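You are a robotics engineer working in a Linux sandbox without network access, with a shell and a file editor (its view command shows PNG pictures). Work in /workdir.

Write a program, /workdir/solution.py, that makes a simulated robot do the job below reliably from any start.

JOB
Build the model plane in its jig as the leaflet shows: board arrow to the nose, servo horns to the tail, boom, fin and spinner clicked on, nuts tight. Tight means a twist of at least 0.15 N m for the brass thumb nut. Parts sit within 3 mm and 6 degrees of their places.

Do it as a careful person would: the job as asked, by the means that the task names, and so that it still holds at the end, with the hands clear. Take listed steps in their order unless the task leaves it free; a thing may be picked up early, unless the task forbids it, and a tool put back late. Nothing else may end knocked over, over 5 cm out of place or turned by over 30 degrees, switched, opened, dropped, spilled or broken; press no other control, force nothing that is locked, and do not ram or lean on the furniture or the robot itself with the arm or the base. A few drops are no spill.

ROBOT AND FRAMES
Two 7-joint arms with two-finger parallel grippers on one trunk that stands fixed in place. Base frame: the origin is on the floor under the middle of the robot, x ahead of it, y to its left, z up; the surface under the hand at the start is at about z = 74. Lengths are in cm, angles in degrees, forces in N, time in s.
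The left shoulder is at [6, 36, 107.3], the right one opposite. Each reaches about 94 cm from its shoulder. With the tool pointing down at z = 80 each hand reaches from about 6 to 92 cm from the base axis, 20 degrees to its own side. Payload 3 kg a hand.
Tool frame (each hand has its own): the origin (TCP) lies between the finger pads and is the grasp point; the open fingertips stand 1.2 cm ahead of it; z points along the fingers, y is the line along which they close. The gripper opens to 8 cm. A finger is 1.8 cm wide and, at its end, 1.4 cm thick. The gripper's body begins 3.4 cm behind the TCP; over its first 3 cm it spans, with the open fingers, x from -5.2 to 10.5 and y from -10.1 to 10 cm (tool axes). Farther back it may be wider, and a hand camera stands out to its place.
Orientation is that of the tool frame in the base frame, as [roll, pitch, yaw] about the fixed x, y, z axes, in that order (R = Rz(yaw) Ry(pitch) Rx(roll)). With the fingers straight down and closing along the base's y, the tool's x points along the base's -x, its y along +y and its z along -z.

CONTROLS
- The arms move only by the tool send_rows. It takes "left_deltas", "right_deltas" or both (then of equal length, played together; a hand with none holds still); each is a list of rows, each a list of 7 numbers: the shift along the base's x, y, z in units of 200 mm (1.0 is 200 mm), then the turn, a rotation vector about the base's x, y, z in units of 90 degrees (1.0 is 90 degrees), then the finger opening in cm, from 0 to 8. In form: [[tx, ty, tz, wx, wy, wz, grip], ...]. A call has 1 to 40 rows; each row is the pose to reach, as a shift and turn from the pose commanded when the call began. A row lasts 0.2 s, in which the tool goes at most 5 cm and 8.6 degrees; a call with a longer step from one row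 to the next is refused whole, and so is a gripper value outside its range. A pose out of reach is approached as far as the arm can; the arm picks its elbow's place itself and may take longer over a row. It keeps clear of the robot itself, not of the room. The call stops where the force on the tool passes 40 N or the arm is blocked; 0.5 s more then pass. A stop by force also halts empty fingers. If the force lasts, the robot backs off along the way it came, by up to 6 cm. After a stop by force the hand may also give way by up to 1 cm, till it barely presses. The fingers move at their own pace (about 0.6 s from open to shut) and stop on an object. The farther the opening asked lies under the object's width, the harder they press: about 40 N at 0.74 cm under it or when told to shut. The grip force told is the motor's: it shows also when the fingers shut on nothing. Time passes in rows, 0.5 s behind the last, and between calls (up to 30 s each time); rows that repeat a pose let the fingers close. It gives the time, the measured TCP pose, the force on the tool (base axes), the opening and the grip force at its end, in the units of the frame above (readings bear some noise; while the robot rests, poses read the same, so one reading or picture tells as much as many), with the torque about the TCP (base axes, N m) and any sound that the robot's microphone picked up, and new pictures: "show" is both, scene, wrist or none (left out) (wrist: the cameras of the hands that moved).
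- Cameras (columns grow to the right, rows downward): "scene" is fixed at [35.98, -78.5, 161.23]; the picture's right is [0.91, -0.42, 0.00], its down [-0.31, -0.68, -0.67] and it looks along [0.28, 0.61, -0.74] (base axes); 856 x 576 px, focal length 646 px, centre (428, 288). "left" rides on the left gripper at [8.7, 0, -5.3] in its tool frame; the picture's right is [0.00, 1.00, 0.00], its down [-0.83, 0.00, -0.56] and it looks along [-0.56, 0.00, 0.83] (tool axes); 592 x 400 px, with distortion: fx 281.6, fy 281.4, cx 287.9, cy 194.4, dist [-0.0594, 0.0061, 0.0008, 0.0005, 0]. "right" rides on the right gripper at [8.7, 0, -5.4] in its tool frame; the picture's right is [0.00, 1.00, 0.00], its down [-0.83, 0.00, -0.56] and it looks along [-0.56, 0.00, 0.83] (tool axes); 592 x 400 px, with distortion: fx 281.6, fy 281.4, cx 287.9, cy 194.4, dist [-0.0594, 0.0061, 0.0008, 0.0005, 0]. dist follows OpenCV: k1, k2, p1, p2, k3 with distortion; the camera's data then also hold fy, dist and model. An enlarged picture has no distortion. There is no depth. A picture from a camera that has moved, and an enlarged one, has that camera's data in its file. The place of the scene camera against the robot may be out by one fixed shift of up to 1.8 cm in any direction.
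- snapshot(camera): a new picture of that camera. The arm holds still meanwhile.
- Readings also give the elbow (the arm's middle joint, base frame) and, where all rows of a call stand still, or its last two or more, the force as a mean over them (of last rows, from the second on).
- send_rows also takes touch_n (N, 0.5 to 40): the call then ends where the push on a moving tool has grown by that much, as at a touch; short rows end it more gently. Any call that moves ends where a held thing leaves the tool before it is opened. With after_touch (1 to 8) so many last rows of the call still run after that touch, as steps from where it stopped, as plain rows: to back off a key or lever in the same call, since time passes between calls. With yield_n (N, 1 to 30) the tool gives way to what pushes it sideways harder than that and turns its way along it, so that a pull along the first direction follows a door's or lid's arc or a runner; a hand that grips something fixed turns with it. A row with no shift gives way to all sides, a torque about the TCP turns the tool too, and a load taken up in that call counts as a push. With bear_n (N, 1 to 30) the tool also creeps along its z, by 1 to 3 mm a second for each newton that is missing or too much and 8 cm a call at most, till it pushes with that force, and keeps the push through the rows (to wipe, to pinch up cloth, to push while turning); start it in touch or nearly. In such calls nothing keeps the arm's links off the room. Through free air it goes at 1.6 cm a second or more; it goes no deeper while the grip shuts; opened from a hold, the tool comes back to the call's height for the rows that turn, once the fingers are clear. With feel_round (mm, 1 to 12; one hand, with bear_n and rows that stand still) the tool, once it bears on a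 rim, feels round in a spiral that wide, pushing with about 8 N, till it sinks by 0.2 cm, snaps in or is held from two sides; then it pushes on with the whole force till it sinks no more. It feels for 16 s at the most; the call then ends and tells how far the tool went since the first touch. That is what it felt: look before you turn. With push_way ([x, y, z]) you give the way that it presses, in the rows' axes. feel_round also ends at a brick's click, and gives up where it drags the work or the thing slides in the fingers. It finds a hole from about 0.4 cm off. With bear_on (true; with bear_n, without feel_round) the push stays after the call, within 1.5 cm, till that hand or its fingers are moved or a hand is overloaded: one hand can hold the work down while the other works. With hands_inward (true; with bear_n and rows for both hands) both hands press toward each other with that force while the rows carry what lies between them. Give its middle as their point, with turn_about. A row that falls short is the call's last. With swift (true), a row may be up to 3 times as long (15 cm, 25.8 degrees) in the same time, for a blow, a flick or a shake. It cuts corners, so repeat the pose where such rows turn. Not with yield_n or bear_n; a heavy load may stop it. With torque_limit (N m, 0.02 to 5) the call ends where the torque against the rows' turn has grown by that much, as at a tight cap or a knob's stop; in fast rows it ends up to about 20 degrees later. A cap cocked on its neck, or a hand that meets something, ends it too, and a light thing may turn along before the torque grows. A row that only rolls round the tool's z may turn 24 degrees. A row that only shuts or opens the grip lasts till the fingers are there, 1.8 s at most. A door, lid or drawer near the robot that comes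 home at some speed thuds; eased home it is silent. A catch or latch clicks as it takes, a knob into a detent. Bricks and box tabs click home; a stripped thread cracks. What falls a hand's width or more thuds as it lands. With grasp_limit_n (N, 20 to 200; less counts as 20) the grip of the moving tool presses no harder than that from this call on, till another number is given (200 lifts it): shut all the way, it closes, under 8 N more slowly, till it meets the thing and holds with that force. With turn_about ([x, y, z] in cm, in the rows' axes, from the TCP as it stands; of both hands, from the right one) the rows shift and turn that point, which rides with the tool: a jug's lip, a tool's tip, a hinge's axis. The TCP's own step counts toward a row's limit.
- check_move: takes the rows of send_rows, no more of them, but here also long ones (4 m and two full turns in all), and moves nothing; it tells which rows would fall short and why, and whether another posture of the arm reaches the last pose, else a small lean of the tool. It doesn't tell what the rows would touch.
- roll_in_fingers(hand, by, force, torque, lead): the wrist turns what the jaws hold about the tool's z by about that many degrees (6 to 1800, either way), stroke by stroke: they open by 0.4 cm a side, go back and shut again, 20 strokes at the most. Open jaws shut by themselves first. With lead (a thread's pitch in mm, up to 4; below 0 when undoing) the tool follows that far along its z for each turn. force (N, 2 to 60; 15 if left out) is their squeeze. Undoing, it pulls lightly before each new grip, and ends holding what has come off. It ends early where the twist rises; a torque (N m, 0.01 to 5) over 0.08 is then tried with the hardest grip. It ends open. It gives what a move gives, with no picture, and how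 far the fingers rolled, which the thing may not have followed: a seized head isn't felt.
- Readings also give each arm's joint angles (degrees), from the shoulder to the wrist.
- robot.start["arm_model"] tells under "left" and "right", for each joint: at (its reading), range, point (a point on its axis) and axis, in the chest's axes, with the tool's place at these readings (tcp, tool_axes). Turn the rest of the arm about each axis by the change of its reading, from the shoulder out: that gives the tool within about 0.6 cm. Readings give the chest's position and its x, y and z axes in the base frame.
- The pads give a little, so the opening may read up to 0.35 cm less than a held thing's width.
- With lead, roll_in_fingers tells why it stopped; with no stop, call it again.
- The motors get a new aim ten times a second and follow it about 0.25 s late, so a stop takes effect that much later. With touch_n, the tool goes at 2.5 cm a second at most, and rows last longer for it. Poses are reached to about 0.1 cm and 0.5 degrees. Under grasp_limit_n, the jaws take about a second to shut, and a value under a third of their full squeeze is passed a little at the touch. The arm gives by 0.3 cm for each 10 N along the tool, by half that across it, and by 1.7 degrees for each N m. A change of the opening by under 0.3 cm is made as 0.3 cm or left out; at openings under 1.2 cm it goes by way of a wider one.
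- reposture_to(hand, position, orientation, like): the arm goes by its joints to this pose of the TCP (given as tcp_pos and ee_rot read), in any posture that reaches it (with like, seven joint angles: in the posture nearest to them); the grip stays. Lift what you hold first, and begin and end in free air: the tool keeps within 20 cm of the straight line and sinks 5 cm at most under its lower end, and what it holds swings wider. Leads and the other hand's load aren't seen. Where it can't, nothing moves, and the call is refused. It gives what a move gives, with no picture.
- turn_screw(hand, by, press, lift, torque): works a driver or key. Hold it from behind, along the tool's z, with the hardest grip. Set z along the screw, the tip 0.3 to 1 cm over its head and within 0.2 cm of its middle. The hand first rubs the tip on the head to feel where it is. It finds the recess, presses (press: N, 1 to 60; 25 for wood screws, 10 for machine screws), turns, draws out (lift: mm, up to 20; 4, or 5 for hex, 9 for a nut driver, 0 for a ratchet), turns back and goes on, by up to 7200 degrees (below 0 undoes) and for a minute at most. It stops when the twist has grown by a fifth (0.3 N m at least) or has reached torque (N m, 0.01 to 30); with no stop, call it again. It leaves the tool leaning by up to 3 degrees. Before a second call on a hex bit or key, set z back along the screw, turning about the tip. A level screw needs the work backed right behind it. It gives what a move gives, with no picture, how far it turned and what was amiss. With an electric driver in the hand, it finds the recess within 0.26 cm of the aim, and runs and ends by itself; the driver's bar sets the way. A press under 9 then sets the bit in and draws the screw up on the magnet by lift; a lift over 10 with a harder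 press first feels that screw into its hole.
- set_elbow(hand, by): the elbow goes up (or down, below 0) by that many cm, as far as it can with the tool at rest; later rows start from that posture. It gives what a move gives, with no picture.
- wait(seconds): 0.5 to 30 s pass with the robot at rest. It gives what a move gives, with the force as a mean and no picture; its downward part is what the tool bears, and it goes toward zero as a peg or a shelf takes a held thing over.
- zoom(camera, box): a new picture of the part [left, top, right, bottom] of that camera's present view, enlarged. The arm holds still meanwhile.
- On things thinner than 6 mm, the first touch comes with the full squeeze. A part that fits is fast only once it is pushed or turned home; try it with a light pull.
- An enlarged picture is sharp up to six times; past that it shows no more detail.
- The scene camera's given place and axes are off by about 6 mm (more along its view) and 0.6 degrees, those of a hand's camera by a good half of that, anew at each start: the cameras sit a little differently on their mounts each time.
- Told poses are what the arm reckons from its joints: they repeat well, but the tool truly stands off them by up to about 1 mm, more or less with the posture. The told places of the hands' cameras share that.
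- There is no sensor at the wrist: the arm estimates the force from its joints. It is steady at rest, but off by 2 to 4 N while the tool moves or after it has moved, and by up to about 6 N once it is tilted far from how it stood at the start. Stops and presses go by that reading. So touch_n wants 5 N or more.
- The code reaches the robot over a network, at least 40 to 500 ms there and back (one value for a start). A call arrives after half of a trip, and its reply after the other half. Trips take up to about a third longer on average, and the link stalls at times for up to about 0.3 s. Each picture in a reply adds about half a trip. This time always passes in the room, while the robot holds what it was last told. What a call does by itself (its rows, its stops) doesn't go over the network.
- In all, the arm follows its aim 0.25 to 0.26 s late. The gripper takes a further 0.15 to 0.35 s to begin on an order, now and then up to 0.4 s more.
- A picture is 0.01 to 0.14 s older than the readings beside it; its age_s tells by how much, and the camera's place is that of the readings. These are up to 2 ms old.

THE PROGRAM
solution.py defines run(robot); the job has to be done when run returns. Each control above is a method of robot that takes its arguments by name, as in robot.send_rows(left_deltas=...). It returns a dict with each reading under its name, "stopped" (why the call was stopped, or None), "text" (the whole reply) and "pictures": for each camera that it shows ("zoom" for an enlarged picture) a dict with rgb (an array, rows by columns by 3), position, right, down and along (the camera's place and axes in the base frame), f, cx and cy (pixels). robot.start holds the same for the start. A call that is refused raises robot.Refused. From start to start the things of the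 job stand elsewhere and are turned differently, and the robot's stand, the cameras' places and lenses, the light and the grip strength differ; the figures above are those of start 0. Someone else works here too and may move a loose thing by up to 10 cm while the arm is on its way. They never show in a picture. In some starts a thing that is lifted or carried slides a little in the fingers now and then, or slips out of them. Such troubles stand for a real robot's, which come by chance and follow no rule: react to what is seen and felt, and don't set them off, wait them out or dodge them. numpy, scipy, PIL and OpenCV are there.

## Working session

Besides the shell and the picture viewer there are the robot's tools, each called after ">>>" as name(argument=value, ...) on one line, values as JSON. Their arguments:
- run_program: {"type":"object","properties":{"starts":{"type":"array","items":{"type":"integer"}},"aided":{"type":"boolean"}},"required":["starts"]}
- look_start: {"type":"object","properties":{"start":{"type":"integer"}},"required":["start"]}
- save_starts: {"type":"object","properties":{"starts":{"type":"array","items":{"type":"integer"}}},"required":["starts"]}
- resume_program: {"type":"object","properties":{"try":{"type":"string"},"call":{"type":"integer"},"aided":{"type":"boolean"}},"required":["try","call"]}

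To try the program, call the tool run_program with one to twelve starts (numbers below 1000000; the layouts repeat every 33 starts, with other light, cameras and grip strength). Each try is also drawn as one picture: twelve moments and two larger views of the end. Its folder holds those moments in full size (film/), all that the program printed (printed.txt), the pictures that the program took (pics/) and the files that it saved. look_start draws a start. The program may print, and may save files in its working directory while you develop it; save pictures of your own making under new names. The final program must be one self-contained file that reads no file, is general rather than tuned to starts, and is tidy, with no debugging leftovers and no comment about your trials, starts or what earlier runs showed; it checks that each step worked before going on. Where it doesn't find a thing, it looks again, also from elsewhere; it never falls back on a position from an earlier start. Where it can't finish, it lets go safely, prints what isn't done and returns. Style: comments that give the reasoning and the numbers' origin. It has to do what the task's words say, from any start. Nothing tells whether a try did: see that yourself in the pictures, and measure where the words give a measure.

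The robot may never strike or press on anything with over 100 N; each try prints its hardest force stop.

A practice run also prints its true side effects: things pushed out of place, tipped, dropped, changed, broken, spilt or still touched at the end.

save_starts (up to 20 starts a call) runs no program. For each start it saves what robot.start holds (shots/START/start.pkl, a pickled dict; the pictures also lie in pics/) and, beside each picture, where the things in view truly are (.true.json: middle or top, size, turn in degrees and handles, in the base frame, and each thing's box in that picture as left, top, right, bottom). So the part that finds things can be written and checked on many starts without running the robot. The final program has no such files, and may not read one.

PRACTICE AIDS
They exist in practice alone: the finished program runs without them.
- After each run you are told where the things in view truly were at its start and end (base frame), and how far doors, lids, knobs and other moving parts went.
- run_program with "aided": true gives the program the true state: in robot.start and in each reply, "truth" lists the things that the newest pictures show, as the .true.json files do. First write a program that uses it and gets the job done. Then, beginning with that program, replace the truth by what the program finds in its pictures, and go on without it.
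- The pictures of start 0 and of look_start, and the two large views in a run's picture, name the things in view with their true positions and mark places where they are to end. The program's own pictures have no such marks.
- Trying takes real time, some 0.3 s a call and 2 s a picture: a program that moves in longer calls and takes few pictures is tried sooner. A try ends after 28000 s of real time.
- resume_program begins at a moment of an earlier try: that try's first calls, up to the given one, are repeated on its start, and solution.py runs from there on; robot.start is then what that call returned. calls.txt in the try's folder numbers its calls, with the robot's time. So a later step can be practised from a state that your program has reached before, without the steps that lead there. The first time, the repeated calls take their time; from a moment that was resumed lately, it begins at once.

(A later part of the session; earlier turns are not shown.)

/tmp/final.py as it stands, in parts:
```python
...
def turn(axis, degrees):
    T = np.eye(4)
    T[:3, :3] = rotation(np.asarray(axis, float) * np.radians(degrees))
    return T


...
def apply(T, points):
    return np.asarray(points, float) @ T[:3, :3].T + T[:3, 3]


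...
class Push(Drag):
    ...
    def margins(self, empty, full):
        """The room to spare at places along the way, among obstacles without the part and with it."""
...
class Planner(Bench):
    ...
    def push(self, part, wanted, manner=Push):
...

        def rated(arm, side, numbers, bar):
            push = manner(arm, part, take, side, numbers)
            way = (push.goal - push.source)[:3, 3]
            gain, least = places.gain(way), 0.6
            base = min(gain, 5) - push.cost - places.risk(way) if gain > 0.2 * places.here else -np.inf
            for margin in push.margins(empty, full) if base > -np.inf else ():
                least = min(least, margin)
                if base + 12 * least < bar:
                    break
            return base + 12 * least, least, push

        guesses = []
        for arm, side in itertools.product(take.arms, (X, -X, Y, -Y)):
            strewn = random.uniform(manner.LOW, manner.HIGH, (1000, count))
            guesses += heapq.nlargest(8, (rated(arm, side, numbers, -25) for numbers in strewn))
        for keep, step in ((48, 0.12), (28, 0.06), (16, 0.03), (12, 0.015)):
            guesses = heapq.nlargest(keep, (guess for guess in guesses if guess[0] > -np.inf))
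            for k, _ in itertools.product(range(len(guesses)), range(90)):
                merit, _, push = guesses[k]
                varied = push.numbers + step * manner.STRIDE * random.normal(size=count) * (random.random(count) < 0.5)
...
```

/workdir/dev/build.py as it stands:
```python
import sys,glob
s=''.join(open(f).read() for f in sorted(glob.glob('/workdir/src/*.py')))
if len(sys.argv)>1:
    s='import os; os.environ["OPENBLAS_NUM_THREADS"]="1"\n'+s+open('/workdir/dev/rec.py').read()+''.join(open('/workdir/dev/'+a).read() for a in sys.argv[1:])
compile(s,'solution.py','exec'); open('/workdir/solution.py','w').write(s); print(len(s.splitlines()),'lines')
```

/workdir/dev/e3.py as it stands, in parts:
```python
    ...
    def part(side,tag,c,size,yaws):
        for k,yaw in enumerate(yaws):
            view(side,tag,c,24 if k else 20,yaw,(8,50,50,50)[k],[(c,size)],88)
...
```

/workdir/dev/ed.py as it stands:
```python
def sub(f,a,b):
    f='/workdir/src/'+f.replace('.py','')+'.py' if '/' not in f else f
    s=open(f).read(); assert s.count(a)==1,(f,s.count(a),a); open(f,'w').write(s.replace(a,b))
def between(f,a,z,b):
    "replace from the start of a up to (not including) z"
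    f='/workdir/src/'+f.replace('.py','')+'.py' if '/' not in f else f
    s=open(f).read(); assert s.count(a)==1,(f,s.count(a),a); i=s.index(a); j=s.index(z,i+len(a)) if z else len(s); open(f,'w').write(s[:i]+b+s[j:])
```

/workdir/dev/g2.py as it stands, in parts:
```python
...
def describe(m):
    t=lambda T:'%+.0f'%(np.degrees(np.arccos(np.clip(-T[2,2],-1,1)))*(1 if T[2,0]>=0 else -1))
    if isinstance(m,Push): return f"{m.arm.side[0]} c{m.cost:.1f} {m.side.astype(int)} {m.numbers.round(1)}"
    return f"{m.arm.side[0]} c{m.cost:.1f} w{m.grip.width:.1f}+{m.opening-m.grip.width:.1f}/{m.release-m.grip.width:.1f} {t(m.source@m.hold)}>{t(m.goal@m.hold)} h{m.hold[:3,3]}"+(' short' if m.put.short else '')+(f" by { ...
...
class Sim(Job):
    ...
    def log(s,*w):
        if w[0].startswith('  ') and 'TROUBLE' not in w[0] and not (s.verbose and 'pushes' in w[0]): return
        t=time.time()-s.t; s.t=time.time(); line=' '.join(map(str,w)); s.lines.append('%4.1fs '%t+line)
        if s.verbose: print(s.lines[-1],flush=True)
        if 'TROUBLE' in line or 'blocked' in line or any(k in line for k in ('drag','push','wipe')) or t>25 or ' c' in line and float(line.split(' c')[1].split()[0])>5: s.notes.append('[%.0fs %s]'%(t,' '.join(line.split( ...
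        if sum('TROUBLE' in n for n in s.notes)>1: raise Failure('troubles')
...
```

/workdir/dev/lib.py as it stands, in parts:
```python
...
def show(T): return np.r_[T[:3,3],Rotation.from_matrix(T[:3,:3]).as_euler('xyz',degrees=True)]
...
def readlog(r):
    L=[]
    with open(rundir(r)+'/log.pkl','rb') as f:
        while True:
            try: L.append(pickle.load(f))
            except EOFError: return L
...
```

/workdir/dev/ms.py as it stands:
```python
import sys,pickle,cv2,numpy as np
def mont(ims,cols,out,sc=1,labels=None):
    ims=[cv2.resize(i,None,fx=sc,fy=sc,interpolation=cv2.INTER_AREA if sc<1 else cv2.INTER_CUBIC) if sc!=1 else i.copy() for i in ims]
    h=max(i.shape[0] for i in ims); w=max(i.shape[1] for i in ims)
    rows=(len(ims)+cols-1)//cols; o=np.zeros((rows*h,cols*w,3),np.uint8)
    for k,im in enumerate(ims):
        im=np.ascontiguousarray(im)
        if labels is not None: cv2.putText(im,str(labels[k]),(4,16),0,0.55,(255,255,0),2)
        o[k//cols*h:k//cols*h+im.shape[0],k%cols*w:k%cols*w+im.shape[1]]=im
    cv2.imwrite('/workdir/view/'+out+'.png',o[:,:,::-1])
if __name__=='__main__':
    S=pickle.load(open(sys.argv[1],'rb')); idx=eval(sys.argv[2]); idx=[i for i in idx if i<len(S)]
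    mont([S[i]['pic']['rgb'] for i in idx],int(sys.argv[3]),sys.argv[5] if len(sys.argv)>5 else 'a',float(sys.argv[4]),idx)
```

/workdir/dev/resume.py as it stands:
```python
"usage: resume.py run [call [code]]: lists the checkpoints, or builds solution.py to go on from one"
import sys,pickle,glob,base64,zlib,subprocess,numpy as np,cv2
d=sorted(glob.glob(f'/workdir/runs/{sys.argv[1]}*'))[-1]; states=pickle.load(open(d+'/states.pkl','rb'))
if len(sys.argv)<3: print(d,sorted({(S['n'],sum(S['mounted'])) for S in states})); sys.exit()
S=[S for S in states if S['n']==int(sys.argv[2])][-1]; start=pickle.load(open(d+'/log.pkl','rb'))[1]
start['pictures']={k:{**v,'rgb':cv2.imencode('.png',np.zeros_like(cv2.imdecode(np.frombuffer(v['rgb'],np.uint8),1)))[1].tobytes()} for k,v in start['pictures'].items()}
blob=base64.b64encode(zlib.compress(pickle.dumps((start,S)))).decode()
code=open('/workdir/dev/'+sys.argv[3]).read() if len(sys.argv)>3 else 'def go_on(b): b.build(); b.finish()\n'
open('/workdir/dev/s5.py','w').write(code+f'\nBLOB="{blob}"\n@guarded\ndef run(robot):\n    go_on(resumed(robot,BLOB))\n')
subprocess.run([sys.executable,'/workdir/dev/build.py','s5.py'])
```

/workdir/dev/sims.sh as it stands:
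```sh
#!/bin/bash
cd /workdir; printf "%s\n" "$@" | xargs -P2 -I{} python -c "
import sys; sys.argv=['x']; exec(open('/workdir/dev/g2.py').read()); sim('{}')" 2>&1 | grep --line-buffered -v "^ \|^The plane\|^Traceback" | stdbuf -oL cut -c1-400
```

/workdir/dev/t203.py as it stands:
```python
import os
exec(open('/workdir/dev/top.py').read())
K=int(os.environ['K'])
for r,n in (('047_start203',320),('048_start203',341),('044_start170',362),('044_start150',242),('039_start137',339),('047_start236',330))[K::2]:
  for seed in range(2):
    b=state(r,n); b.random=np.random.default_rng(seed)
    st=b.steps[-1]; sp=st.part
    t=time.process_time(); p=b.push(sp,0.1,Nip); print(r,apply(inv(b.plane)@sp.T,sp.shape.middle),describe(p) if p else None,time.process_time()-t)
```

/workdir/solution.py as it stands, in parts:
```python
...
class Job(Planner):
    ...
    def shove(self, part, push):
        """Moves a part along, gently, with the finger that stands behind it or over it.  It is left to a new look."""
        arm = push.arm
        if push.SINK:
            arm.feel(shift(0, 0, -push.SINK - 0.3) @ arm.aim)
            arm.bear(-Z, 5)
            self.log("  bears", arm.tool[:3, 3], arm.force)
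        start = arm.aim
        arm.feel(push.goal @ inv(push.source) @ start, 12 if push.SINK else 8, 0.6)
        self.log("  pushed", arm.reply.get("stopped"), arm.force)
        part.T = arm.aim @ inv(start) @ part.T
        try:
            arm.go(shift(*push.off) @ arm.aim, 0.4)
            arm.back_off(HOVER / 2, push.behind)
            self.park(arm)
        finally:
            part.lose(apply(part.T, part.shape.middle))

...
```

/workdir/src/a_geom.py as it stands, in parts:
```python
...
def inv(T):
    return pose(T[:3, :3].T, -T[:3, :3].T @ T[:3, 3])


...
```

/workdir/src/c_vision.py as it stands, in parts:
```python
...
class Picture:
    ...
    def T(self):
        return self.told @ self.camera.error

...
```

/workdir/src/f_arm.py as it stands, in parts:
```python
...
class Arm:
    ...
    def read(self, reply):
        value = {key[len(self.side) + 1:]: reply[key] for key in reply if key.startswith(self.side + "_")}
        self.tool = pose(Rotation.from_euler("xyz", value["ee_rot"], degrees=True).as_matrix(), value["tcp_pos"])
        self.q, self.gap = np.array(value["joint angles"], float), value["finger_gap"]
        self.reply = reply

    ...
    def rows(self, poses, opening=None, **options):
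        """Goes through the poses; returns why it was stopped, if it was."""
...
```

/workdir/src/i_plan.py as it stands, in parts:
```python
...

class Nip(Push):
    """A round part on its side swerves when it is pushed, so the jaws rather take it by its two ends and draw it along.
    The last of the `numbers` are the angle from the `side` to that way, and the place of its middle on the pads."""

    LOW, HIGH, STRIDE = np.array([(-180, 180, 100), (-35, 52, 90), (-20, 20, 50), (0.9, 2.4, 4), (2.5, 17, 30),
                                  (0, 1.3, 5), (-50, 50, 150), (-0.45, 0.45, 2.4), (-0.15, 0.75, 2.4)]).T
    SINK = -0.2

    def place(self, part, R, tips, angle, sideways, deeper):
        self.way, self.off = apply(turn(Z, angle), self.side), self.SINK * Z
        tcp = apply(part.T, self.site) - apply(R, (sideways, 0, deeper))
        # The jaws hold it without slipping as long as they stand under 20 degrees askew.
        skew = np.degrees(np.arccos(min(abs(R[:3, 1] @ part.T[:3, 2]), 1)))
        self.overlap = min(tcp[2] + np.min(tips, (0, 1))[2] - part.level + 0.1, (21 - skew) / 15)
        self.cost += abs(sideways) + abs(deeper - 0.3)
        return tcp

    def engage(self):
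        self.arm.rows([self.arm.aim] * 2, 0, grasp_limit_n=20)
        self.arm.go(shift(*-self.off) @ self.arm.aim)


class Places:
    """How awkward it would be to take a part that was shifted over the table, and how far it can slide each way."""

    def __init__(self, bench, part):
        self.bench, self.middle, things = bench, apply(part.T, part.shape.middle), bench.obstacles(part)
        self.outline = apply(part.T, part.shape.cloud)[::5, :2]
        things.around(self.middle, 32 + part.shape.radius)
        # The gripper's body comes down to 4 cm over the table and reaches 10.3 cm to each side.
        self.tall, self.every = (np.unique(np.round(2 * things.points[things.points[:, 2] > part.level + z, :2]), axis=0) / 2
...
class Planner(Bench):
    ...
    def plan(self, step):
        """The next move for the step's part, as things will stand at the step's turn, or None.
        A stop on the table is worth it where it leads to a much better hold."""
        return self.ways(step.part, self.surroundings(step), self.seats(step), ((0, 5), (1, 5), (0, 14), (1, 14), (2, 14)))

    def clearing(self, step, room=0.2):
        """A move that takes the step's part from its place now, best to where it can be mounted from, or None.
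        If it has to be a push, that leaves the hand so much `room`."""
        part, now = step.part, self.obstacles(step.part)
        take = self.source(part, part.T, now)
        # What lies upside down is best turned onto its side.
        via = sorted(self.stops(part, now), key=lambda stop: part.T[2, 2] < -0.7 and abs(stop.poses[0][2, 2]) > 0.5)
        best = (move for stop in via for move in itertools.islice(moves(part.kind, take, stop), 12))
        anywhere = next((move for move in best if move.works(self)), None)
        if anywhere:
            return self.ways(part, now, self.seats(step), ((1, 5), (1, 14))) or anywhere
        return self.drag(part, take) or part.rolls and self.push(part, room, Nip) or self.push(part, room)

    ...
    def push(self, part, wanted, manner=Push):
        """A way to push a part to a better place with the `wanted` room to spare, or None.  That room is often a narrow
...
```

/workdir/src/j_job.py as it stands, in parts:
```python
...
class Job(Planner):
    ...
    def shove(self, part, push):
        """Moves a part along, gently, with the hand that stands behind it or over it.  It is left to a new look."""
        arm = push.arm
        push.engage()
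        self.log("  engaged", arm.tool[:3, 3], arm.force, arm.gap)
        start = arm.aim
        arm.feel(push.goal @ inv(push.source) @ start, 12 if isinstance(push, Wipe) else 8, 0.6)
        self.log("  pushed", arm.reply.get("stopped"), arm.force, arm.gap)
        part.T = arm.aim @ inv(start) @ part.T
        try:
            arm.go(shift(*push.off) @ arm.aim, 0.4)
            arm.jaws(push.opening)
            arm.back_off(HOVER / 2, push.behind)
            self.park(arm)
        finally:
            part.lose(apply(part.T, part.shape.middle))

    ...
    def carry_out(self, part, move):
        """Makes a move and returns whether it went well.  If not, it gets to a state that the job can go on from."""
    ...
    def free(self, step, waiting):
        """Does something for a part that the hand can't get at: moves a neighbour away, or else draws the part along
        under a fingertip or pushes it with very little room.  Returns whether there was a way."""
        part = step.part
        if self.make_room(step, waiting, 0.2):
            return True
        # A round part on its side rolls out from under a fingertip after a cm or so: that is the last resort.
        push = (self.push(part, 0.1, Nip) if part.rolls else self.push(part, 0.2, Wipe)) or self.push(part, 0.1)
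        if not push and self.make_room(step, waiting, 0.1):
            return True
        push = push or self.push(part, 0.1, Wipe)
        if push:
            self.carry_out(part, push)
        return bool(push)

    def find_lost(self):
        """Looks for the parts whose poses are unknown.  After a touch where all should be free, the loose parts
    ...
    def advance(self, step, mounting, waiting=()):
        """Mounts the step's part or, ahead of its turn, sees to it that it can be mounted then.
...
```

```bash
cd /workdir && cat > /tmp/e5.py <<'E'
exec(open('/workdir/dev/ed.py').read())
between('i_plan','''class Nip(Push):''','''class Places:''','''class Nip(Push):
    """A round part on its side swerves when it is pushed, so the jaws rather take it by its two ends and draw it along.
    The last of the `numbers` are the angle from the `side` to that way, and where its nose comes to lie on the pad."""

    LOW, HIGH, STRIDE = np.array([(-180, 180, 100), (-35, 52, 90), (-20, 20, 50), (0.9, 2.4, 4), (2.5, 17, 30),
                                  (0, 1.3, 5), (-50, 50, 150), (-0.55, 0.55, 2.4), (0, 1.25, 2.4)]).T

    def place(self, part, R, tips, angle, sideways, deeper):
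        self.way, self.off = apply(turn(Z, angle), self.side), 0 * Z
        length, along = part.shape.size[2], R[:3, 1] @ part.T[:3, 2]
        tcp = apply(part.T, length * Z) - apply(R, (sideways, along * length / 2, deeper))
        # Rubber pads hold it without slipping while they stand less than 20 degrees askew.
        self.overlap = min(tcp[2] + np.min(tips, (0, 1))[2] - part.level + 0.1, (self.opening - length) / 2 - 0.15,
                           (21 - np.degrees(np.arccos(min(abs(along), 1)))) / 15)
        self.cost += abs(sideways) + abs(deeper - 0.3)
        return tcp

    def engage(self):
        self.arm.rows([self.arm.aim] * 2, 0, grasp_limit_n=20)


''')
sub('j_job','12 if isinstance(push, Wipe) else 8','12 if push.SINK else 8')
E
python /tmp/e5.py; (K=0 python dev/t203.py > /tmp/o0 2>&1 & K=1 python dev/t203.py > /tmp/o1 2>&1; wait); cat /tmp/o0 /tmp/o1 | sed 's/np.float64//g'
```

```text
30.5s   pushes [((3.6), (0.19)), ((3.4), (0.16)), ((2.9), (0.11)), ((1.7), (-0.1)), ((1.5), (-0.12))]
047_start203 [7.25 6.74 1.04] r c1.6 [1 0 0] [ -2.8  19.4  10.4   1.8   2.5   0.2 -42.6  -0.1   1.2] 30.548686219
31.6s   pushes [((3.7), (0.18)), ((3.7), (0.2)), ((3.4), (0.16)), ((3.4), (0.24)), ((3.0), (0.1))]
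047_start203 [7.25 6.74 1.04] r c1.4 [ 0 -1  0] [-2.2 17.8 10.1  1.9  2.5  0.8 49.7  0.1  1.2] 31.554715866999995
31.4s   pushes [((6.6), (0.35)), ((6.6), (0.36)), ((5.7), (0.26)), ((5.7), (0.44)), ((4.4), (0.24))]
044_start170 [7.25 6.74 1.05] r c2.6 [ 0 -1  0] [-7.2 24.4  9.4  2.1 10.8  0.6  9.6 -0.4  1.2] 31.510729633000004
36.0s   pushes [((4.6), (0.28)), ((3.7), (0.05)), ((3.7), (0.16)), ((3.7), (0.06)), ((3.6), (0.12))]
044_start170 [7.25 6.74 1.05] r c2.0 [ 0 -1  0] [-5.7 24.5 11.2  1.9  5.7  0.6 13.5 -0.2  1.2] 36.026876492
40.4s   pushes [((5.6), (0.27)), ((5.5), (0.21)), ((5.3), (0.32)), ((4.8), (0.3)), ((4.8), (0.35))]
039_start137 [7.3  6.72 1.06] r c2.5 [ 0 -1  0] [-8.7 22.4  9.4  2.3  9.2  0.   7.6 -0.5  1.2] 40.362412022
38.1s   pushes [((6.3), (0.32)), ((5.9), (0.28)), ((5.6), (0.25)), ((5.0), (0.32)), ((4.9), (0.19))]
039_start137 [7.3  6.72 1.06] r c2.5 [ 0 -1  0] [-7.6 24.   8.2  2.2 10.8  0.7  7.6 -0.5  1.2] 38.11762104099998
35.9s   pushes [((6.5), (0.35)), ((6.3), (0.33)), ((5.9), (0.3)), ((5.5), (0.43)), ((4.9), (0.19))]
048_start203 [7.25 6.74 1.04] r c2.6 [ 0 -1  0] [-6.  23.8  8.4  2.  10.   0.6 12.5 -0.6  1.2] 35.973492969
39.3s   pushes [((5.4), (0.24)), ((5.2), (0.21)), ((5.2), (0.19)), ((4.5), (0.3)), ((3.9), (0.17))]
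048_start203 [7.25 6.74 1.04] r c2.5 [ 0 -1  0] [-5.5 23.1  7.6  1.9 11.8  0.6  8.1 -0.3  1.2] 39.301477931
31.8s   pushes [((7.1), (0.46)), ((6.9), (0.49)), ((6.9), (0.48)), ((6.9), (0.48)), ((6.9), (0.43))]
044_start150 [  4.12 -10.17   1.05] r c2.2 [ 0 -1  0] [-20.8  -9.5  12.2   2.1   9.8   1.3 -15.1   0.2   1.2] 31.934034948999994
39.2s   pushes [((7.1), (0.47)), ((7.0), (0.48)), ((7.0), (0.47)), ((6.9), (0.46)), ((6.8), (0.46))]
044_start150 [  4.12 -10.17   1.05] r c2.4 [ 0 -1  0] [-18.9 -10.1  12.2   2.1   9.9   0.9 -15.1   0.4   1.2] 39.15116723199999
29.0s   pushes [((4.4), (0.26)), ((4.3), (0.24)), ((3.7), (0.16)), ((2.6), (0.09)), ((2.1), (0.09))]
047_start236 [7.26 6.75 1.05] r c1.6 [ 0 -1  0] [ 0.4 18.   9.8  1.9  2.5  0.7 48.2  0.2  1.2] 28.649932483999976
30.1s   pushes [((4.1), (0.22)), ((4.1), (0.24)), ((4.0), (0.2)), ((3.6), (0.15)), ((2.2), (0.11))]
047_start236 [7.26 6.75 1.05] r c1.4 [ 0 -1  0] [-1.  18.3  5.4  1.9  2.7  0.4 36.8  0.1  1.2] 30.082707040999992
```

```bash
cd /workdir && cat > dev/w2.py <<'E'
def go_on(b):
    b.advance(b.steps[-1],False)
    sp=b.steps[-1].part
    b.log('spinner now',show(inv(b.plane)@sp.T))
E
python dev/resume.py 047_start203 320 w2.py
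```

```text
2796 lines
```

>>> resume_program(try="047_start203", call=320)

```text
start 203: the program ran to its end; ended at 707 s after 39 calls; force stops 0; side effects: none; picture: runs/049_start203/film.png
truly, at the start (base frame, cm): yellow battery middle [48.4, 21.5, 75.1], turned -3.0 degrees; purple receiver middle [51.0, 47.9, 74.9], turned -169.0 degrees; tail servo middle [64.4, 33.9, 75.8], turned -175.0 degrees; tail servo middle [48.4, 29.3, 75.8], turned 122.0 degrees; blue spacer middle [65.5, 40.8, 74.6], turned 103.0 degrees; blue spacer middle [47.9, -8.8, 74.6], turned -28.0 degrees; blue spacer middle [59.2, 36.7, 74.6], turned -22.0 degrees; blue spacer middle [78.9, 13.9, 74.6], turned -146.0 degrees; controller board middle [65.8, -32.4, 74.5], turned 19.0 degrees; cardboard tailplane middle [59.3, 23.5, 74.6], turned 8.0 degrees; green-tipped wing middle [48.3, -18.6, 75.5], turned -115.0 degrees; red-tipped wing middle [78.1, -24.8, 75.5], turned 175.0 degrees; wing bridge middle [92.1, 35.1, 74.4], turned 37.0 degrees; red motor middle [84.5, -10.9, 76.7], turned -61.0 degrees; small propeller middle [79.6, 5.2, 74.5], turned -155.0 degrees; tail boom middle [77.5, 25.3, 75.0], turned -43.0 degrees
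truly, at the end (base frame, cm): yellow battery middle [67.0, -12.8, 82.0], turned -90.0 degrees; purple receiver middle [67.0, 6.9, 81.8], turned 90.0 degrees; tail servo middle [65.3, 2.5, 82.7], turned -90.0 degrees; tail servo middle [68.7, 2.5, 82.7], turned -90.0 degrees; blue spacer middle [65.2, -5.3, 81.5], turned -141.0 degrees; blue spacer middle [68.8, -1.7, 81.5], turned -54.0 degrees; blue spacer middle [68.8, -5.3, 81.5], turned -39.0 degrees; controller board middle [67.0, -3.6, 82.7], turned -90.0 degrees; cardboard tailplane middle [59.3, 23.5, 74.6], turned 8.0 degrees; green-tipped wing middle [48.3, -18.6, 75.5], turned -115.0 degrees; red-tipped wing middle [81.5, -33.6, 75.5], turned -80.0 degrees; wing bridge middle [80.7, 39.1, 74.4], turned 52.0 degrees; red motor middle [35.0, -1.5, 76.7], turned 130.0 degrees; small propeller middle [81.2, 12.5, 74.5], turned -167.0 degrees; tail boom middle [77.5, 25.3, 75.0], turned -43.0 degrees; cardboard fin middle [61.3, -46.7, 74.6], turned 26.0 degrees
Traceback (most recent call last):
  File "solution.py", line 2789, in go_on
    b.advance(b.steps[-1],False)
    ~~~~~~~~~^^^^^^^^^^^^^^^^^^^
  File "solution.py", line 2631, in advance
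    if self.attempt(step, mounting, waiting):
       ~~~~~~~~~~~~^^^^^^^^^^^^^^^^^^^^^^^^^
  File "solution.py", line 2623, in attempt
    raise Failure(f"the {part.kind.name} lies where no hand can take it")
<run_path>.Failure: the spinner lies where no hand can take it
359 calls, sim 706 s, real 761 s
```

```bash
cd /workdir && d=$(ls -d runs/049*); cat $d/log.txt | sed 's/np.float64//g' | cut -c1-200
```

```text
321   pushes [((3.6), (0.19)), ((3.4), (0.16)), ((2.9), (0.11)), ((1.7), (-0.1)), ((1.5), (-0.12))]
321   pushes [((-6.7), (-0.51)), ((-8.7), (-0.69)), ((-11.6), (-1.12)), ((-12.7), (-1.07)), ((-12.8), (-1.15))]
321   pushes [((6.3), (0.35)), ((5.2), (0.22)), ((4.7), (0.28)), ((4.7), (0.28)), ((3.7), (0.1))]
321 spinner blocked by red-tipped wing
321 red-tipped wing move r c0.4 w1.8+1.2/0.7 -0>-0 h[-1.54  0.    1.95]
326   sight 0.78/1064 [-0.08  0.06 -0.08] [-0.34 -0.07  0.23]
330   sight 0.82/787 [-0.03 -0.02 -0.09] [-0.03  0.19  0.1 ]
331   shut gap 1.78 of 1.80 17.4
337   hold 0.80 0.81/747 [-0.14  0.05  0.13] [-0.24 -0.49 -0.14] [-0.15  0.05  0.14] [-0.24 -0.53 -0.16]
339   down 0.04030445736664354
341   pushes [((4.5), (0.27)), ((4.3), (0.29)), ((3.8), (0.22)), ((2.8), 0), ((2.6), (0.01))]
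341 spinner nip r c1.6 [ 0 -1  0] [-5.3 19.1 12.7  2.   2.5  0.4 42.1 -0.2  1.2]
346   sight 0.94/83 [0.   0.01 0.01] [-1.69 -0.91 -0.2 ]
349   engaged [ 74.36 -11.11  76.41] [ 0.83 -0.88 -0.27] 2.92
350   pushed stopped in row 2 (right hand): the held thing left the tool; the commanded pose is now the measured one [ 2.3 -1.9  3.2] 1.33
359 spinner            merit 0.25 0.93/0.58 0.86/0.40 0.89/0.41 0.93/0.42 0.93/0.39 0.93/0.40 0.93/0.41 0.93/0.35 0.93/0.41 0.93/0.35 0.93/0.50 0.93/0.58 0.93/0.58 0.93/0.57 0.93/0.40 [  72.72   -9.79
359   pushes [((-1.1), (-0.19)), ((-1.4), (-0.32)), ((-2.4), (-0.4)), ((-2.5), (-0.3)), ((-5.2), (-0.58))]
359   pushes [((-13.9), (-1.33)), ((-14.3), (-1.46)), ((-14.5), (-1.35)), ((-14.6), (-1.48)), ((-14.7), (-1.47))]
359   pushes [((-2.7), (-0.37)), ((-2.9), (-0.4)), ((-3.2), (-0.49)), ((-3.6), (-0.51)), ((-3.8), (-0.43))]
359   pushes [((-14.5), (-1.44)), ((-14.6), (-1.4)), ((-14.8), (-1.49)), ((-14.8), (-1.49)), ((-14.9), (-1.43))]
359   pushes [((-2.0), (-0.22)), ((-2.0), (-0.24)), ((-2.9), (-0.45)), ((-3.6), (-0.47)), ((-3.6), (-0.53))]
359   pushes [((-13.7), (-1.3)), ((-13.9), (-1.26)), ((-14.5), (-1.47)), ((-14.6), (-1.48)), ((-14.7), (-1.45))]
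359   pushes [((-3.4), (-0.39)), ((-4.3), (-0.33)), ((-4.5), (-0.39)), ((-5.8), (-0.58)), ((-6.1), (-0.57))]
359   pushes [((-14.5), (-1.42)), ((-14.7), (-1.51)), ((-15.3), (-1.54)), ((-15.3), (-1.5)), ((-15.7), (-1.44))]
359   pushes [((-1.9), (-0.32)), ((-1.9), (-0.31)), ((-3.1), (-0.47)), ((-3.1), (-0.44)), ((-3.3), (-0.56))]
359   pushes [((-3.6), (-0.53)), ((-3.8), (-0.52)), ((-5.0), (-0.59)), ((-5.1), (-0.59)), ((-6.4), (-0.67))]
359   pushes [((-14.1), (-1.43)), ((-14.4), (-1.48)), ((-14.7), (-1.49)), ((-14.7), (-1.45)), ((-14.7), (-1.46))]
359   pushes [((-0.5), (-0.23)), ((-1.6), (-0.33)), ((-3.1), (-0.35)), ((-4.9), (-0.53)), ((-4.9), (-0.56))]
359   pushes [((-13.9), (-1.32)), ((-14.7), (-1.48)), ((-15.0), (-1.49)), ((-15.1), (-1.42)), ((-15.3), (-1.5))]
359   pushes [((-2.1), (-0.19)), ((-2.3), (-0.21)), ((-2.4), (-0.36)), ((-4.7), (-0.61)), ((-5.5), (-0.5))]
359   pushes [((-14.0), (-1.31)), ((-14.6), (-1.45)), ((-14.9), (-1.38)), ((-14.9), (-1.42)), ((-15.2), (-1.53))]
359   pushes [((-2.1), (-0.17)), ((-3.2), (-0.44)), ((-3.3), (-0.45)), ((-3.4), (-0.47)), ((-3.5), (-0.47))]
```

```bash
cd /workdir && cat dev/v1.py; grep "^359 spinner" runs/049_start203/log.txt | cut -c170-; python - <<'E'
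exec(open('/workdir/dev/lib.py').read())
L=[e for e in readlog('049_start203') if e[0]=='call']
print(len(L))
for i,(_,name,kw,o) in enumerate(L):
    s=kw.get('camera') or kw.get('hand') or ('left' if 'left_deltas' in kw else 'right')
    if i>22 and 'left_tcp_pos' in o:
        d=kw.get(s+'_deltas')
        print(i+321,name,(f"{len(d)}r {np.array(d[-1][:3])*20} g{d[-1][6]:.1f}" if d else ''),o[s+'_tcp_pos'],o[s+'_contact_force'],o[s+'_finger_gap'],o[s+'_grasp_force'],(o['stopped'] or '')[:70],o.get('heard'))
E
ls runs/049_start203 runs/049_start203/pics | tail -30
```

```text
"pictures of a run at given call numbers"
exec(open('/workdir/dev/lib.py').read())
L=Log(sys.argv[1]); ims=[]
for n in map(int,sys.argv[2:]):
    b=L.state(n); p=L.at(n)
    if p is None: print(n,L.calls[n-1][1]); continue
    ims.append(overlay(p,[t for t in b.things() if t[0] not in (NEXT_BENCH,)]))
mont(ims,3,'a',1)
0.57 0.93/0.40 [  72.72   -9.79   75.36 -180.     80.7    71.31]
359
641 wait  [30.01, -50.01, 111.97] [0.0, 0.3, 2.2] 3.53 0.0  None
642 reposture_to  [33.03, 35.01, 112.02] [0.7, -0.7, 1.3] 7.99 0.1  None
643 reposture_to  [78.56, -18.54, 82.58] [-0.4, -2.7, 0.3] 3.53 0.1  None
644 send_rows 1r [0. 0. 0.] g3.0 [78.55, -18.56, 82.57] [0.1, -2.8, 0.7] 3.02 0.1  None
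647 send_rows 3r [-0.11  0.1  -3.56] g3.0 [78.42, -18.48, 79.12] [0.2, -0.8, 0.9] 3.02 0.0  None
648 send_rows 8r [ 0. -0. -3.] g3.0 [78.43, -18.5, 76.06] [1.5, -1.8, 0.4] 3.02 0.0  None
651 send_rows 2r [0. 0. 0.] g0.0 [78.42, -18.5, 76.05] [1.5, -1.9, 0.4] 1.78 17.4  None
652 send_rows 4r [0.   0.   5.12] g0.0 [78.39, -18.46, 81.12] [-0.1, -2.7, -0.7] 1.78 16.9  None
653 reposture_to  [78.41, -18.52, 90.03] [0.6, -0.7, -1.0] 1.78 17.6  None
654 reposture_to  [75.35, -34.92, 90.05] [0.3, -1.9, 2.2] 1.78 17.1  None
655 reposture_to  [75.32, -34.95, 79.09] [-1.0, -1.3, 0.4] 1.78 17.3  None
658 send_rows 2r [ 0.    0.   -1.98] g0.0 [75.4, -34.91, 77.09] [0.4, -0.7, -0.1] 1.78 17.1  None
659 send_rows 4r [ 0.   0.  -0.8] g0.0 [75.32, -34.95, 76.25] [0.3, -2.4, 1.1] 1.78 17.2  None
660 send_rows 1r [0. 0. 0.] g2.5 [75.31, -34.95, 76.25] [0.3, -2.5, 1.3] 2.48 0.0  None
661 send_rows 6r [-0.03 -0.04  3.26] g2.5 [75.32, -34.94, 79.52] [0.1, 0.2, -0.6] 2.48 0.1  None
662 send_rows 1r [0.  0.  1.2] g2.5 [75.31, -34.97, 80.71] [2.7, -0.8, 0.6] 2.48 0.1  None
663 reposture_to  [75.69, -12.13, 88.68] [1.3, -2.2, 0.5] 2.48 0.1  None
664 send_rows 4r [ 0.  0. -6.] g2.5 [75.64, -12.16, 82.78] [2.5, -0.8, 1.4] 2.48 0.1  None
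665 send_rows 1r [0. 0. 0.] g3.9 [75.65, -12.13, 82.68] [2.4, -0.5, 0.7] 3.89 0.0  None
667 send_rows 3r [-0.68  0.54 -3.38] g3.9 [74.93, -11.61, 79.35] [0.3, -3.1, 1.0] 3.89 0.0  None
668 send_rows 8r [-0.59  0.45 -2.91] g3.9 [74.36, -11.11, 76.42] [0.8, -0.9, -0.2] 3.89 0.2  None
669 send_rows 2r [0. 0. 0.] g0.0 [74.36, -11.11, 76.41] [0.8, -0.8, -0.2] 2.92 16.5  None
670 send_rows 5r [ 1.7  -1.88  0.  ] g0.0 [75.11, -11.91, 76.76] [2.3, -1.9, 3.2] 1.33 13.1 stopped in row 2 (right hand): the held thing left the tool; the comma None
671 send_rows 1r [0. 0. 0.] g3.9 [75.16, -11.95, 76.82] [0.4, -2.0, -0.5] 3.91 0.0  None
672 send_rows 6r [ 0.71 -0.5   3.56] g3.9 [75.69, -12.3, 80.02] [1.1, -1.7, -1.1] 3.91 0.1  None
673 send_rows 6r [0.   0.   7.95] g3.9 [75.64, -12.28, 87.98] [-0.4, -1.6, -1.3] 3.91 0.0  None
674 reposture_to  [29.99, -49.96, 112.0] [-0.1, -1.8, 0.9] 3.91 0.0  None
675 send_rows 1r [0. 0. 0.] g8.0 [30.01, -49.95, 112.01] [-0.1, -1.8, 0.9] 7.99 0.1  None
676 reposture_to  [70.83, -12.74, 94.76] [0.2, -3.4, 1.4] 7.99 0.0  None
678 reposture_to  [75.02, -15.42, 94.72] [0.6, -1.5, -1.1] 7.99 0.0  None
film.png
log.pkl
log.txt
pics
printed.txt
solution.py
state.pkl
states.pkl

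runs/049_start203/pics:
365_left.json
365_left.png
371_zoom.json
371_zoom.png
372_right.json
372_right.png
375_zoom.json
375_zoom.png
376_right.json
376_right.png
382_zoom.json
382_zoom.png
383_right.json
383_right.png
393_zoom.json
393_zoom.png
404_right.json
404_right.png
406_right.json
406_right.png
```

```bash
cd /workdir && sed -i 's/(-0.55, 0.55, 2.4), (0, 1.25, 2.4)\]).T/(-0.5, 0.5, 2.4), (0, 0.85, 2.4)]).T/' src/i_plan.py && cat > dev/w2.py <<'E'
def go_on(b):
    st=b.steps[-1]; sp=st.part
    for k in range(2):
        p=b.push(sp,0.1,Nip) or b.push(sp,0.1,Nip)
        if not p: break
        b.carry_out(sp,p); b.find_lost()
        b.log('spinner now',show(inv(b.plane)@sp.T))
        m=b.plan(st)
        if m: b.log('plan',describe(m)); break
E
python dev/resume.py 049_start203 341 w2.py
```

```text
2801 lines
```

>>> resume_program(try="049_start203", call=341)

```text
start 203: the program ran to its end; ended at 712 s after 19 calls; force stops 0; side effects: none; picture: runs/050_start203/film.png
truly, at the start (base frame, cm): yellow battery middle [48.4, 21.5, 75.1], turned -3.0 degrees; purple receiver middle [51.0, 47.9, 74.9], turned -169.0 degrees; tail servo middle [64.4, 33.9, 75.8], turned -175.0 degrees; tail servo middle [48.4, 29.3, 75.8], turned 122.0 degrees; blue spacer middle [65.5, 40.8, 74.6], turned 103.0 degrees; blue spacer middle [47.9, -8.8, 74.6], turned -28.0 degrees; blue spacer middle [59.2, 36.7, 74.6], turned -22.0 degrees; blue spacer middle [78.9, 13.9, 74.6], turned -146.0 degrees; controller board middle [65.8, -32.4, 74.5], turned 19.0 degrees; cardboard tailplane middle [59.3, 23.5, 74.6], turned 8.0 degrees; green-tipped wing middle [48.3, -18.6, 75.5], turned -115.0 degrees; red-tipped wing middle [78.1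, -24.8, 75.5], turned 175.0 degrees; wing bridge middle [92.1, 35.1, 74.4], turned 37.0 degrees; red motor middle [84.5, -10.9, 76.7], turned -61.0 degrees; small propeller middle [79.6, 5.2, 74.5], turned -155.0 degrees; tail boom middle [77.5, 25.3, 75.0], turned -43.0 degrees
truly, at the end (base frame, cm): yellow battery middle [67.0, -12.8, 82.0], turned -90.0 degrees; purple receiver middle [67.0, 6.9, 81.8], turned 90.0 degrees; tail servo middle [65.3, 2.5, 82.7], turned -90.0 degrees; tail servo middle [68.7, 2.5, 82.7], turned -90.0 degrees; blue spacer middle [65.2, -5.3, 81.5], turned -141.0 degrees; blue spacer middle [68.8, -5.3, 81.5], turned -39.0 degrees; controller board middle [67.0, -3.6, 82.7], turned -90.0 degrees; cardboard tailplane middle [59.3, 23.5, 74.6], turned 8.0 degrees; green-tipped wing middle [48.3, -18.6, 75.5], turned -115.0 degrees; red-tipped wing middle [81.5, -33.6, 75.5], turned -80.0 degrees; wing bridge middle [80.7, 39.1, 74.4], turned 52.0 degrees; red motor middle [35.0, -1.5, 76.7], turned 130.0 degrees; small propeller middle [81.2, 12.5, 74.5], turned -167.0 degrees; tail boom middle [77.5, 25.3, 75.0], turned -43.0 degrees; cardboard fin middle [61.3, -46.7, 74.6], turned 26.0 degrees; brass thumb nut middle [59.6, -19.5, 74.6], turned 111.0 degrees
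360 calls, sim 712 s, real 70 s
```

```bash
cd /workdir && d=$(ls -d runs/050*); cat $d/log.txt | sed 's/np.float64//g' | cut -c1-200
```

```text
342   pushes [((4.3), (0.15)), ((3.6), (0.07)), ((3.6), (0.07)), ((3.6), (0.07)), ((3.0), (0.19))]
342 spinner nip r c2.6 [ 0 -1  0] [-6.5 24.3  6.3  1.9 15.   0.7  9.1 -0.5  0.8]
347   sight 0.87/93 [0.01 0.03 0.03] [-0.49 -0.99  0.66]
350   engaged [ 74.07 -10.94  76.04] [ 1.15 -1.33  0.25] 2.99
351   pushed None [0.2 0.3 0.1] 2.97
360 spinner            merit 0.50 0.96/0.70 0.88/0.49 0.92/0.47 0.96/0.41 0.96/0.39 0.96/0.48 0.96/0.51 0.96/0.47 0.96/0.38 0.96/0.39 0.96/0.55 0.96/0.70 0.96/0.71 0.96/0.70 0.96/0.33 [  76.13  -24.38
360 spinner            merit 0.09 0.66/0.20 0.65/0.18 0.66/0.21 0.66/0.21 0.66/0.23 0.66/0.19 0.66/0.20 0.66/0.19 0.66/0.27 0.66/0.28 0.66/0.24 0.66/0.30 0.66/0.25 0.66/0.21 [ 76.32   4.2   75.23 180.
360 spinner now [  20.79    9.08    1.23 -180.     83.44 -176.49]
360 plan r c0.6 w2.2+1.2/0.7 +27>+20 h[-0.81  0.    1.13]
```

```bash
cd /workdir && cat > /tmp/e6.py <<'E'
exec(open('/workdir/dev/ed.py').read())
sub('i_plan','part.rolls and self.push(part, room, Nip) or','part.rolls and self.push(part, 0.1, Nip) or')
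sub('j_job','''        push = (self.push(part, 0.1, Nip) if part.rolls else self.push(part, 0.2, Wipe)) or self.push(part, 0.1)''','''        push = not part.rolls and self.push(part, 0.2, Wipe) or self.push(part, 0.1)''')
between('i_plan','''            for margin in push.margins(empty, full) if base''','''        guesses = []''','''            for margin in push.margins(empty, full) if base > -np.inf else ():
                least = min(least, margin)
                if base + worth(least) < bar:
                    break
            return base + worth(least), least, push

''')
sub('i_plan','''        def rated(arm, side, numbers, bar):''','''        def worth(room):
            return 12 * room + 1.5 * (room > wanted)

        def rated(arm, side, numbers, bar):''')
E
python /tmp/e6.py; mkdir -p bak/c17 && cp src/*.py bak/c17/; ls -d runs/039* | tr '\n' ' '; (SRC=/workdir/bak/c17 dev/sims.sh 047_start203 047_start236 044_start150 044_start170 039_start132 039_start135 043_start149 044_start171 044_start174 047_start179 047_start176 047_start177 047_start178 047_start180 > sims.out 2>&1 &) ; python dev/final.py /tmp/final.py; sed -n 1,60p /tmp/final.py
```

```text
runs/039_start132 runs/039_start133 runs/039_start134 runs/039_start135 runs/039_start136 runs/039_start137 runs/039_start139 runs/039_start140 runs/039_start148 runs/039_start151 runs/039_start153 runs/039_start154 unused in place {'R'}
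never used: set() attributes: set()
unknown: set()
2707 lines, longest 125
"""Builds the model plane in its jig, in the leaflet's order.

The hand cameras first take stock: they find the jig, the leaflet and the twenty parts by their colours and fit
measured shapes to the edges in the pictures.  For each step an arm and a grip are then planned that have room both
where the part lies and where it goes; a part that lies awkwardly is first set down elsewhere, drawn or pushed out.
Each part is looked at again before it is gripped, in the fingers, and in its place.  Whatever is found moved,
or slips out, is searched for and taken anew.
"""

import heapq
import itertools
import time
from functools import cached_property

import cv2
import numpy as np
from scipy.spatial import ConvexHull, cKDTree
from scipy.spatial.transform import Rotation

# ----------------------------------------------------------------------------------------------
# Poses and shapes.  Lengths are in cm, angles in degrees, poses are 4 x 4 matrices.
# ----------------------------------------------------------------------------------------------

X, Y, Z = np.eye(3)


def unit(v):
    v = np.asarray(v, float)
    return v / (np.linalg.norm(v, axis=-1, keepdims=True) + 1e-12)


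def rotation(vector):
    """Rotation matrix of a rotation vector in radians."""
    return cv2.Rodrigues(np.asarray(vector, float))[0]


def spin(axis, angles):
    """Rotation matrices about one axis, for an array of angles in radians."""
    K = np.cross(np.eye(3), axis)
    return np.eye(3) + np.sin(angles)[..., None, None] * K + (1 - np.cos(angles))[..., None, None] * (K @ K)


def rotvec(R):
    return Rotation.from_matrix(R[:3, :3]).as_rotvec()


def shift(x=0.0, y=0.0, z=0.0):
    T = np.eye(4)
    T[:3, 3] = x, y, z
    return T


def turn(axis, degrees):
    T = np.eye(4)
    T[:3, :3] = rotation(np.asarray(axis, float) * np.radians(degrees))
    return T


def pose(R, p):
    T = np.eye(4)
```

```bash
cd /workdir && grep -n -i -E "#.*(trial|earlier run|start [0-9]|practice|debug|was seen in|turned out)|\"\"\".*(trial|practice|debug)" /tmp/final.py; tail -30 /tmp/final.py; cat dev/final.py | head -60
```

```text
648:        """The best of many trial nudges, lest an edge be drawn to its neighbour."""
    def build(self):
        for k, step in enumerate(self.steps):
            # From the boom on, the plane overhangs the table: first clear away what would be caught under it.
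            for later in self.steps[k + 1:] if step.kind is BOOM and not step.part.mounted else ():
                self.advance(later, False)
            if not step.part.mounted:
                self.advance(step, True)
        self.straighten(self.steps[-2])

    def finish(self):
        """Lets go of what is still held, takes the hands clear and tells what isn't done."""
        for arm in self.arms if self.plane is not None else ():
            try:
                self.lay_down(arm)
                self.park(arm)
            except Trouble as trouble:
                print(f"The {arm.side} hand isn't clear: {trouble}")
        left = [step.kind.name for step in self.steps if not step.part.mounted]
        print(f"Not mounted: {', '.join(left)}." if left else "The plane is built.")


def run(robot):
    job = Job(robot)
    try:
        job.take_stock()
        job.build()
    except (Trouble, Failure) as reason:
        print(f"The job can't be finished: {reason}.")
    finally:
        job.finish()
"the final solution.py: the sources without their logging"
import glob,re,ast,builtins,sys
s=open('/workdir/dev/head.py').read()+''.join(open(f).read() for f in sorted(glob.glob('/workdir/src/*.py')))+open('/workdir/dev/tail.py').read()
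s=s.replace('''    def log(self, *words):
        print(*words)

''','').replace('''
    def checkpoint(self):
        pass
''','')
s=''.join(l for l in s.splitlines(True) if not re.match(r'\s*self\.(log|checkpoint)\(',l))
assert 'self.log' not in s and 'checkpoint' not in s
tree=ast.parse(s)
# unused locals, unused definitions, unknown names
for f in ast.walk(tree):
    if isinstance(f,ast.FunctionDef):
        st={n.id for n in ast.walk(f) if isinstance(n,ast.Name) and isinstance(n.ctx,ast.Store)}|{a.arg for a in f.args.args}
        ld={n.id for n in ast.walk(f) if isinstance(n,ast.Name) and isinstance(n.ctx,ast.Load)}
        if st-ld-{'_','self'}: print('unused in',f.name,st-ld-{'_','self'})
loads={n.id for n in ast.walk(tree) if isinstance(n,ast.Name) and isinstance(n.ctx,ast.Load)}
attrs={n.attr for n in ast.walk(tree) if isinstance(n,ast.Attribute) and isinstance(n.ctx,ast.Load)}
defs={n.name for n in ast.walk(tree) if isinstance(n,(ast.FunctionDef,ast.ClassDef))}
stores={n.id for n in ast.walk(tree) if isinstance(n,ast.Name) and isinstance(n.ctx,ast.Store)}
astores={n.attr for n in ast.walk(tree) if isinstance(n,ast.Attribute) and isinstance(n.ctx,ast.Store)}
args={n.arg for n in ast.walk(tree) if isinstance(n,ast.arg)}|{n.name for n in ast.walk(tree) if isinstance(n,ast.ExceptHandler)}
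imports={(a.asname or a.name) for n in ast.walk(tree) if isinstance(n,(ast.Import,ast.ImportFrom)) for a in n.names}
print('never used:',{d for d in (defs|stores|imports)-loads-attrs if not d.startswith('__')}-{'run','_'},'attributes:',astores-attrs)
print('unknown:',loads-defs-stores-args-imports-set(dir(builtins)))
print(len(s.splitlines()),'lines, longest',max(map(len,s.splitlines())))
open(sys.argv[1] if len(sys.argv)>1 else '/workdir/solution.py','w').write(s)
```

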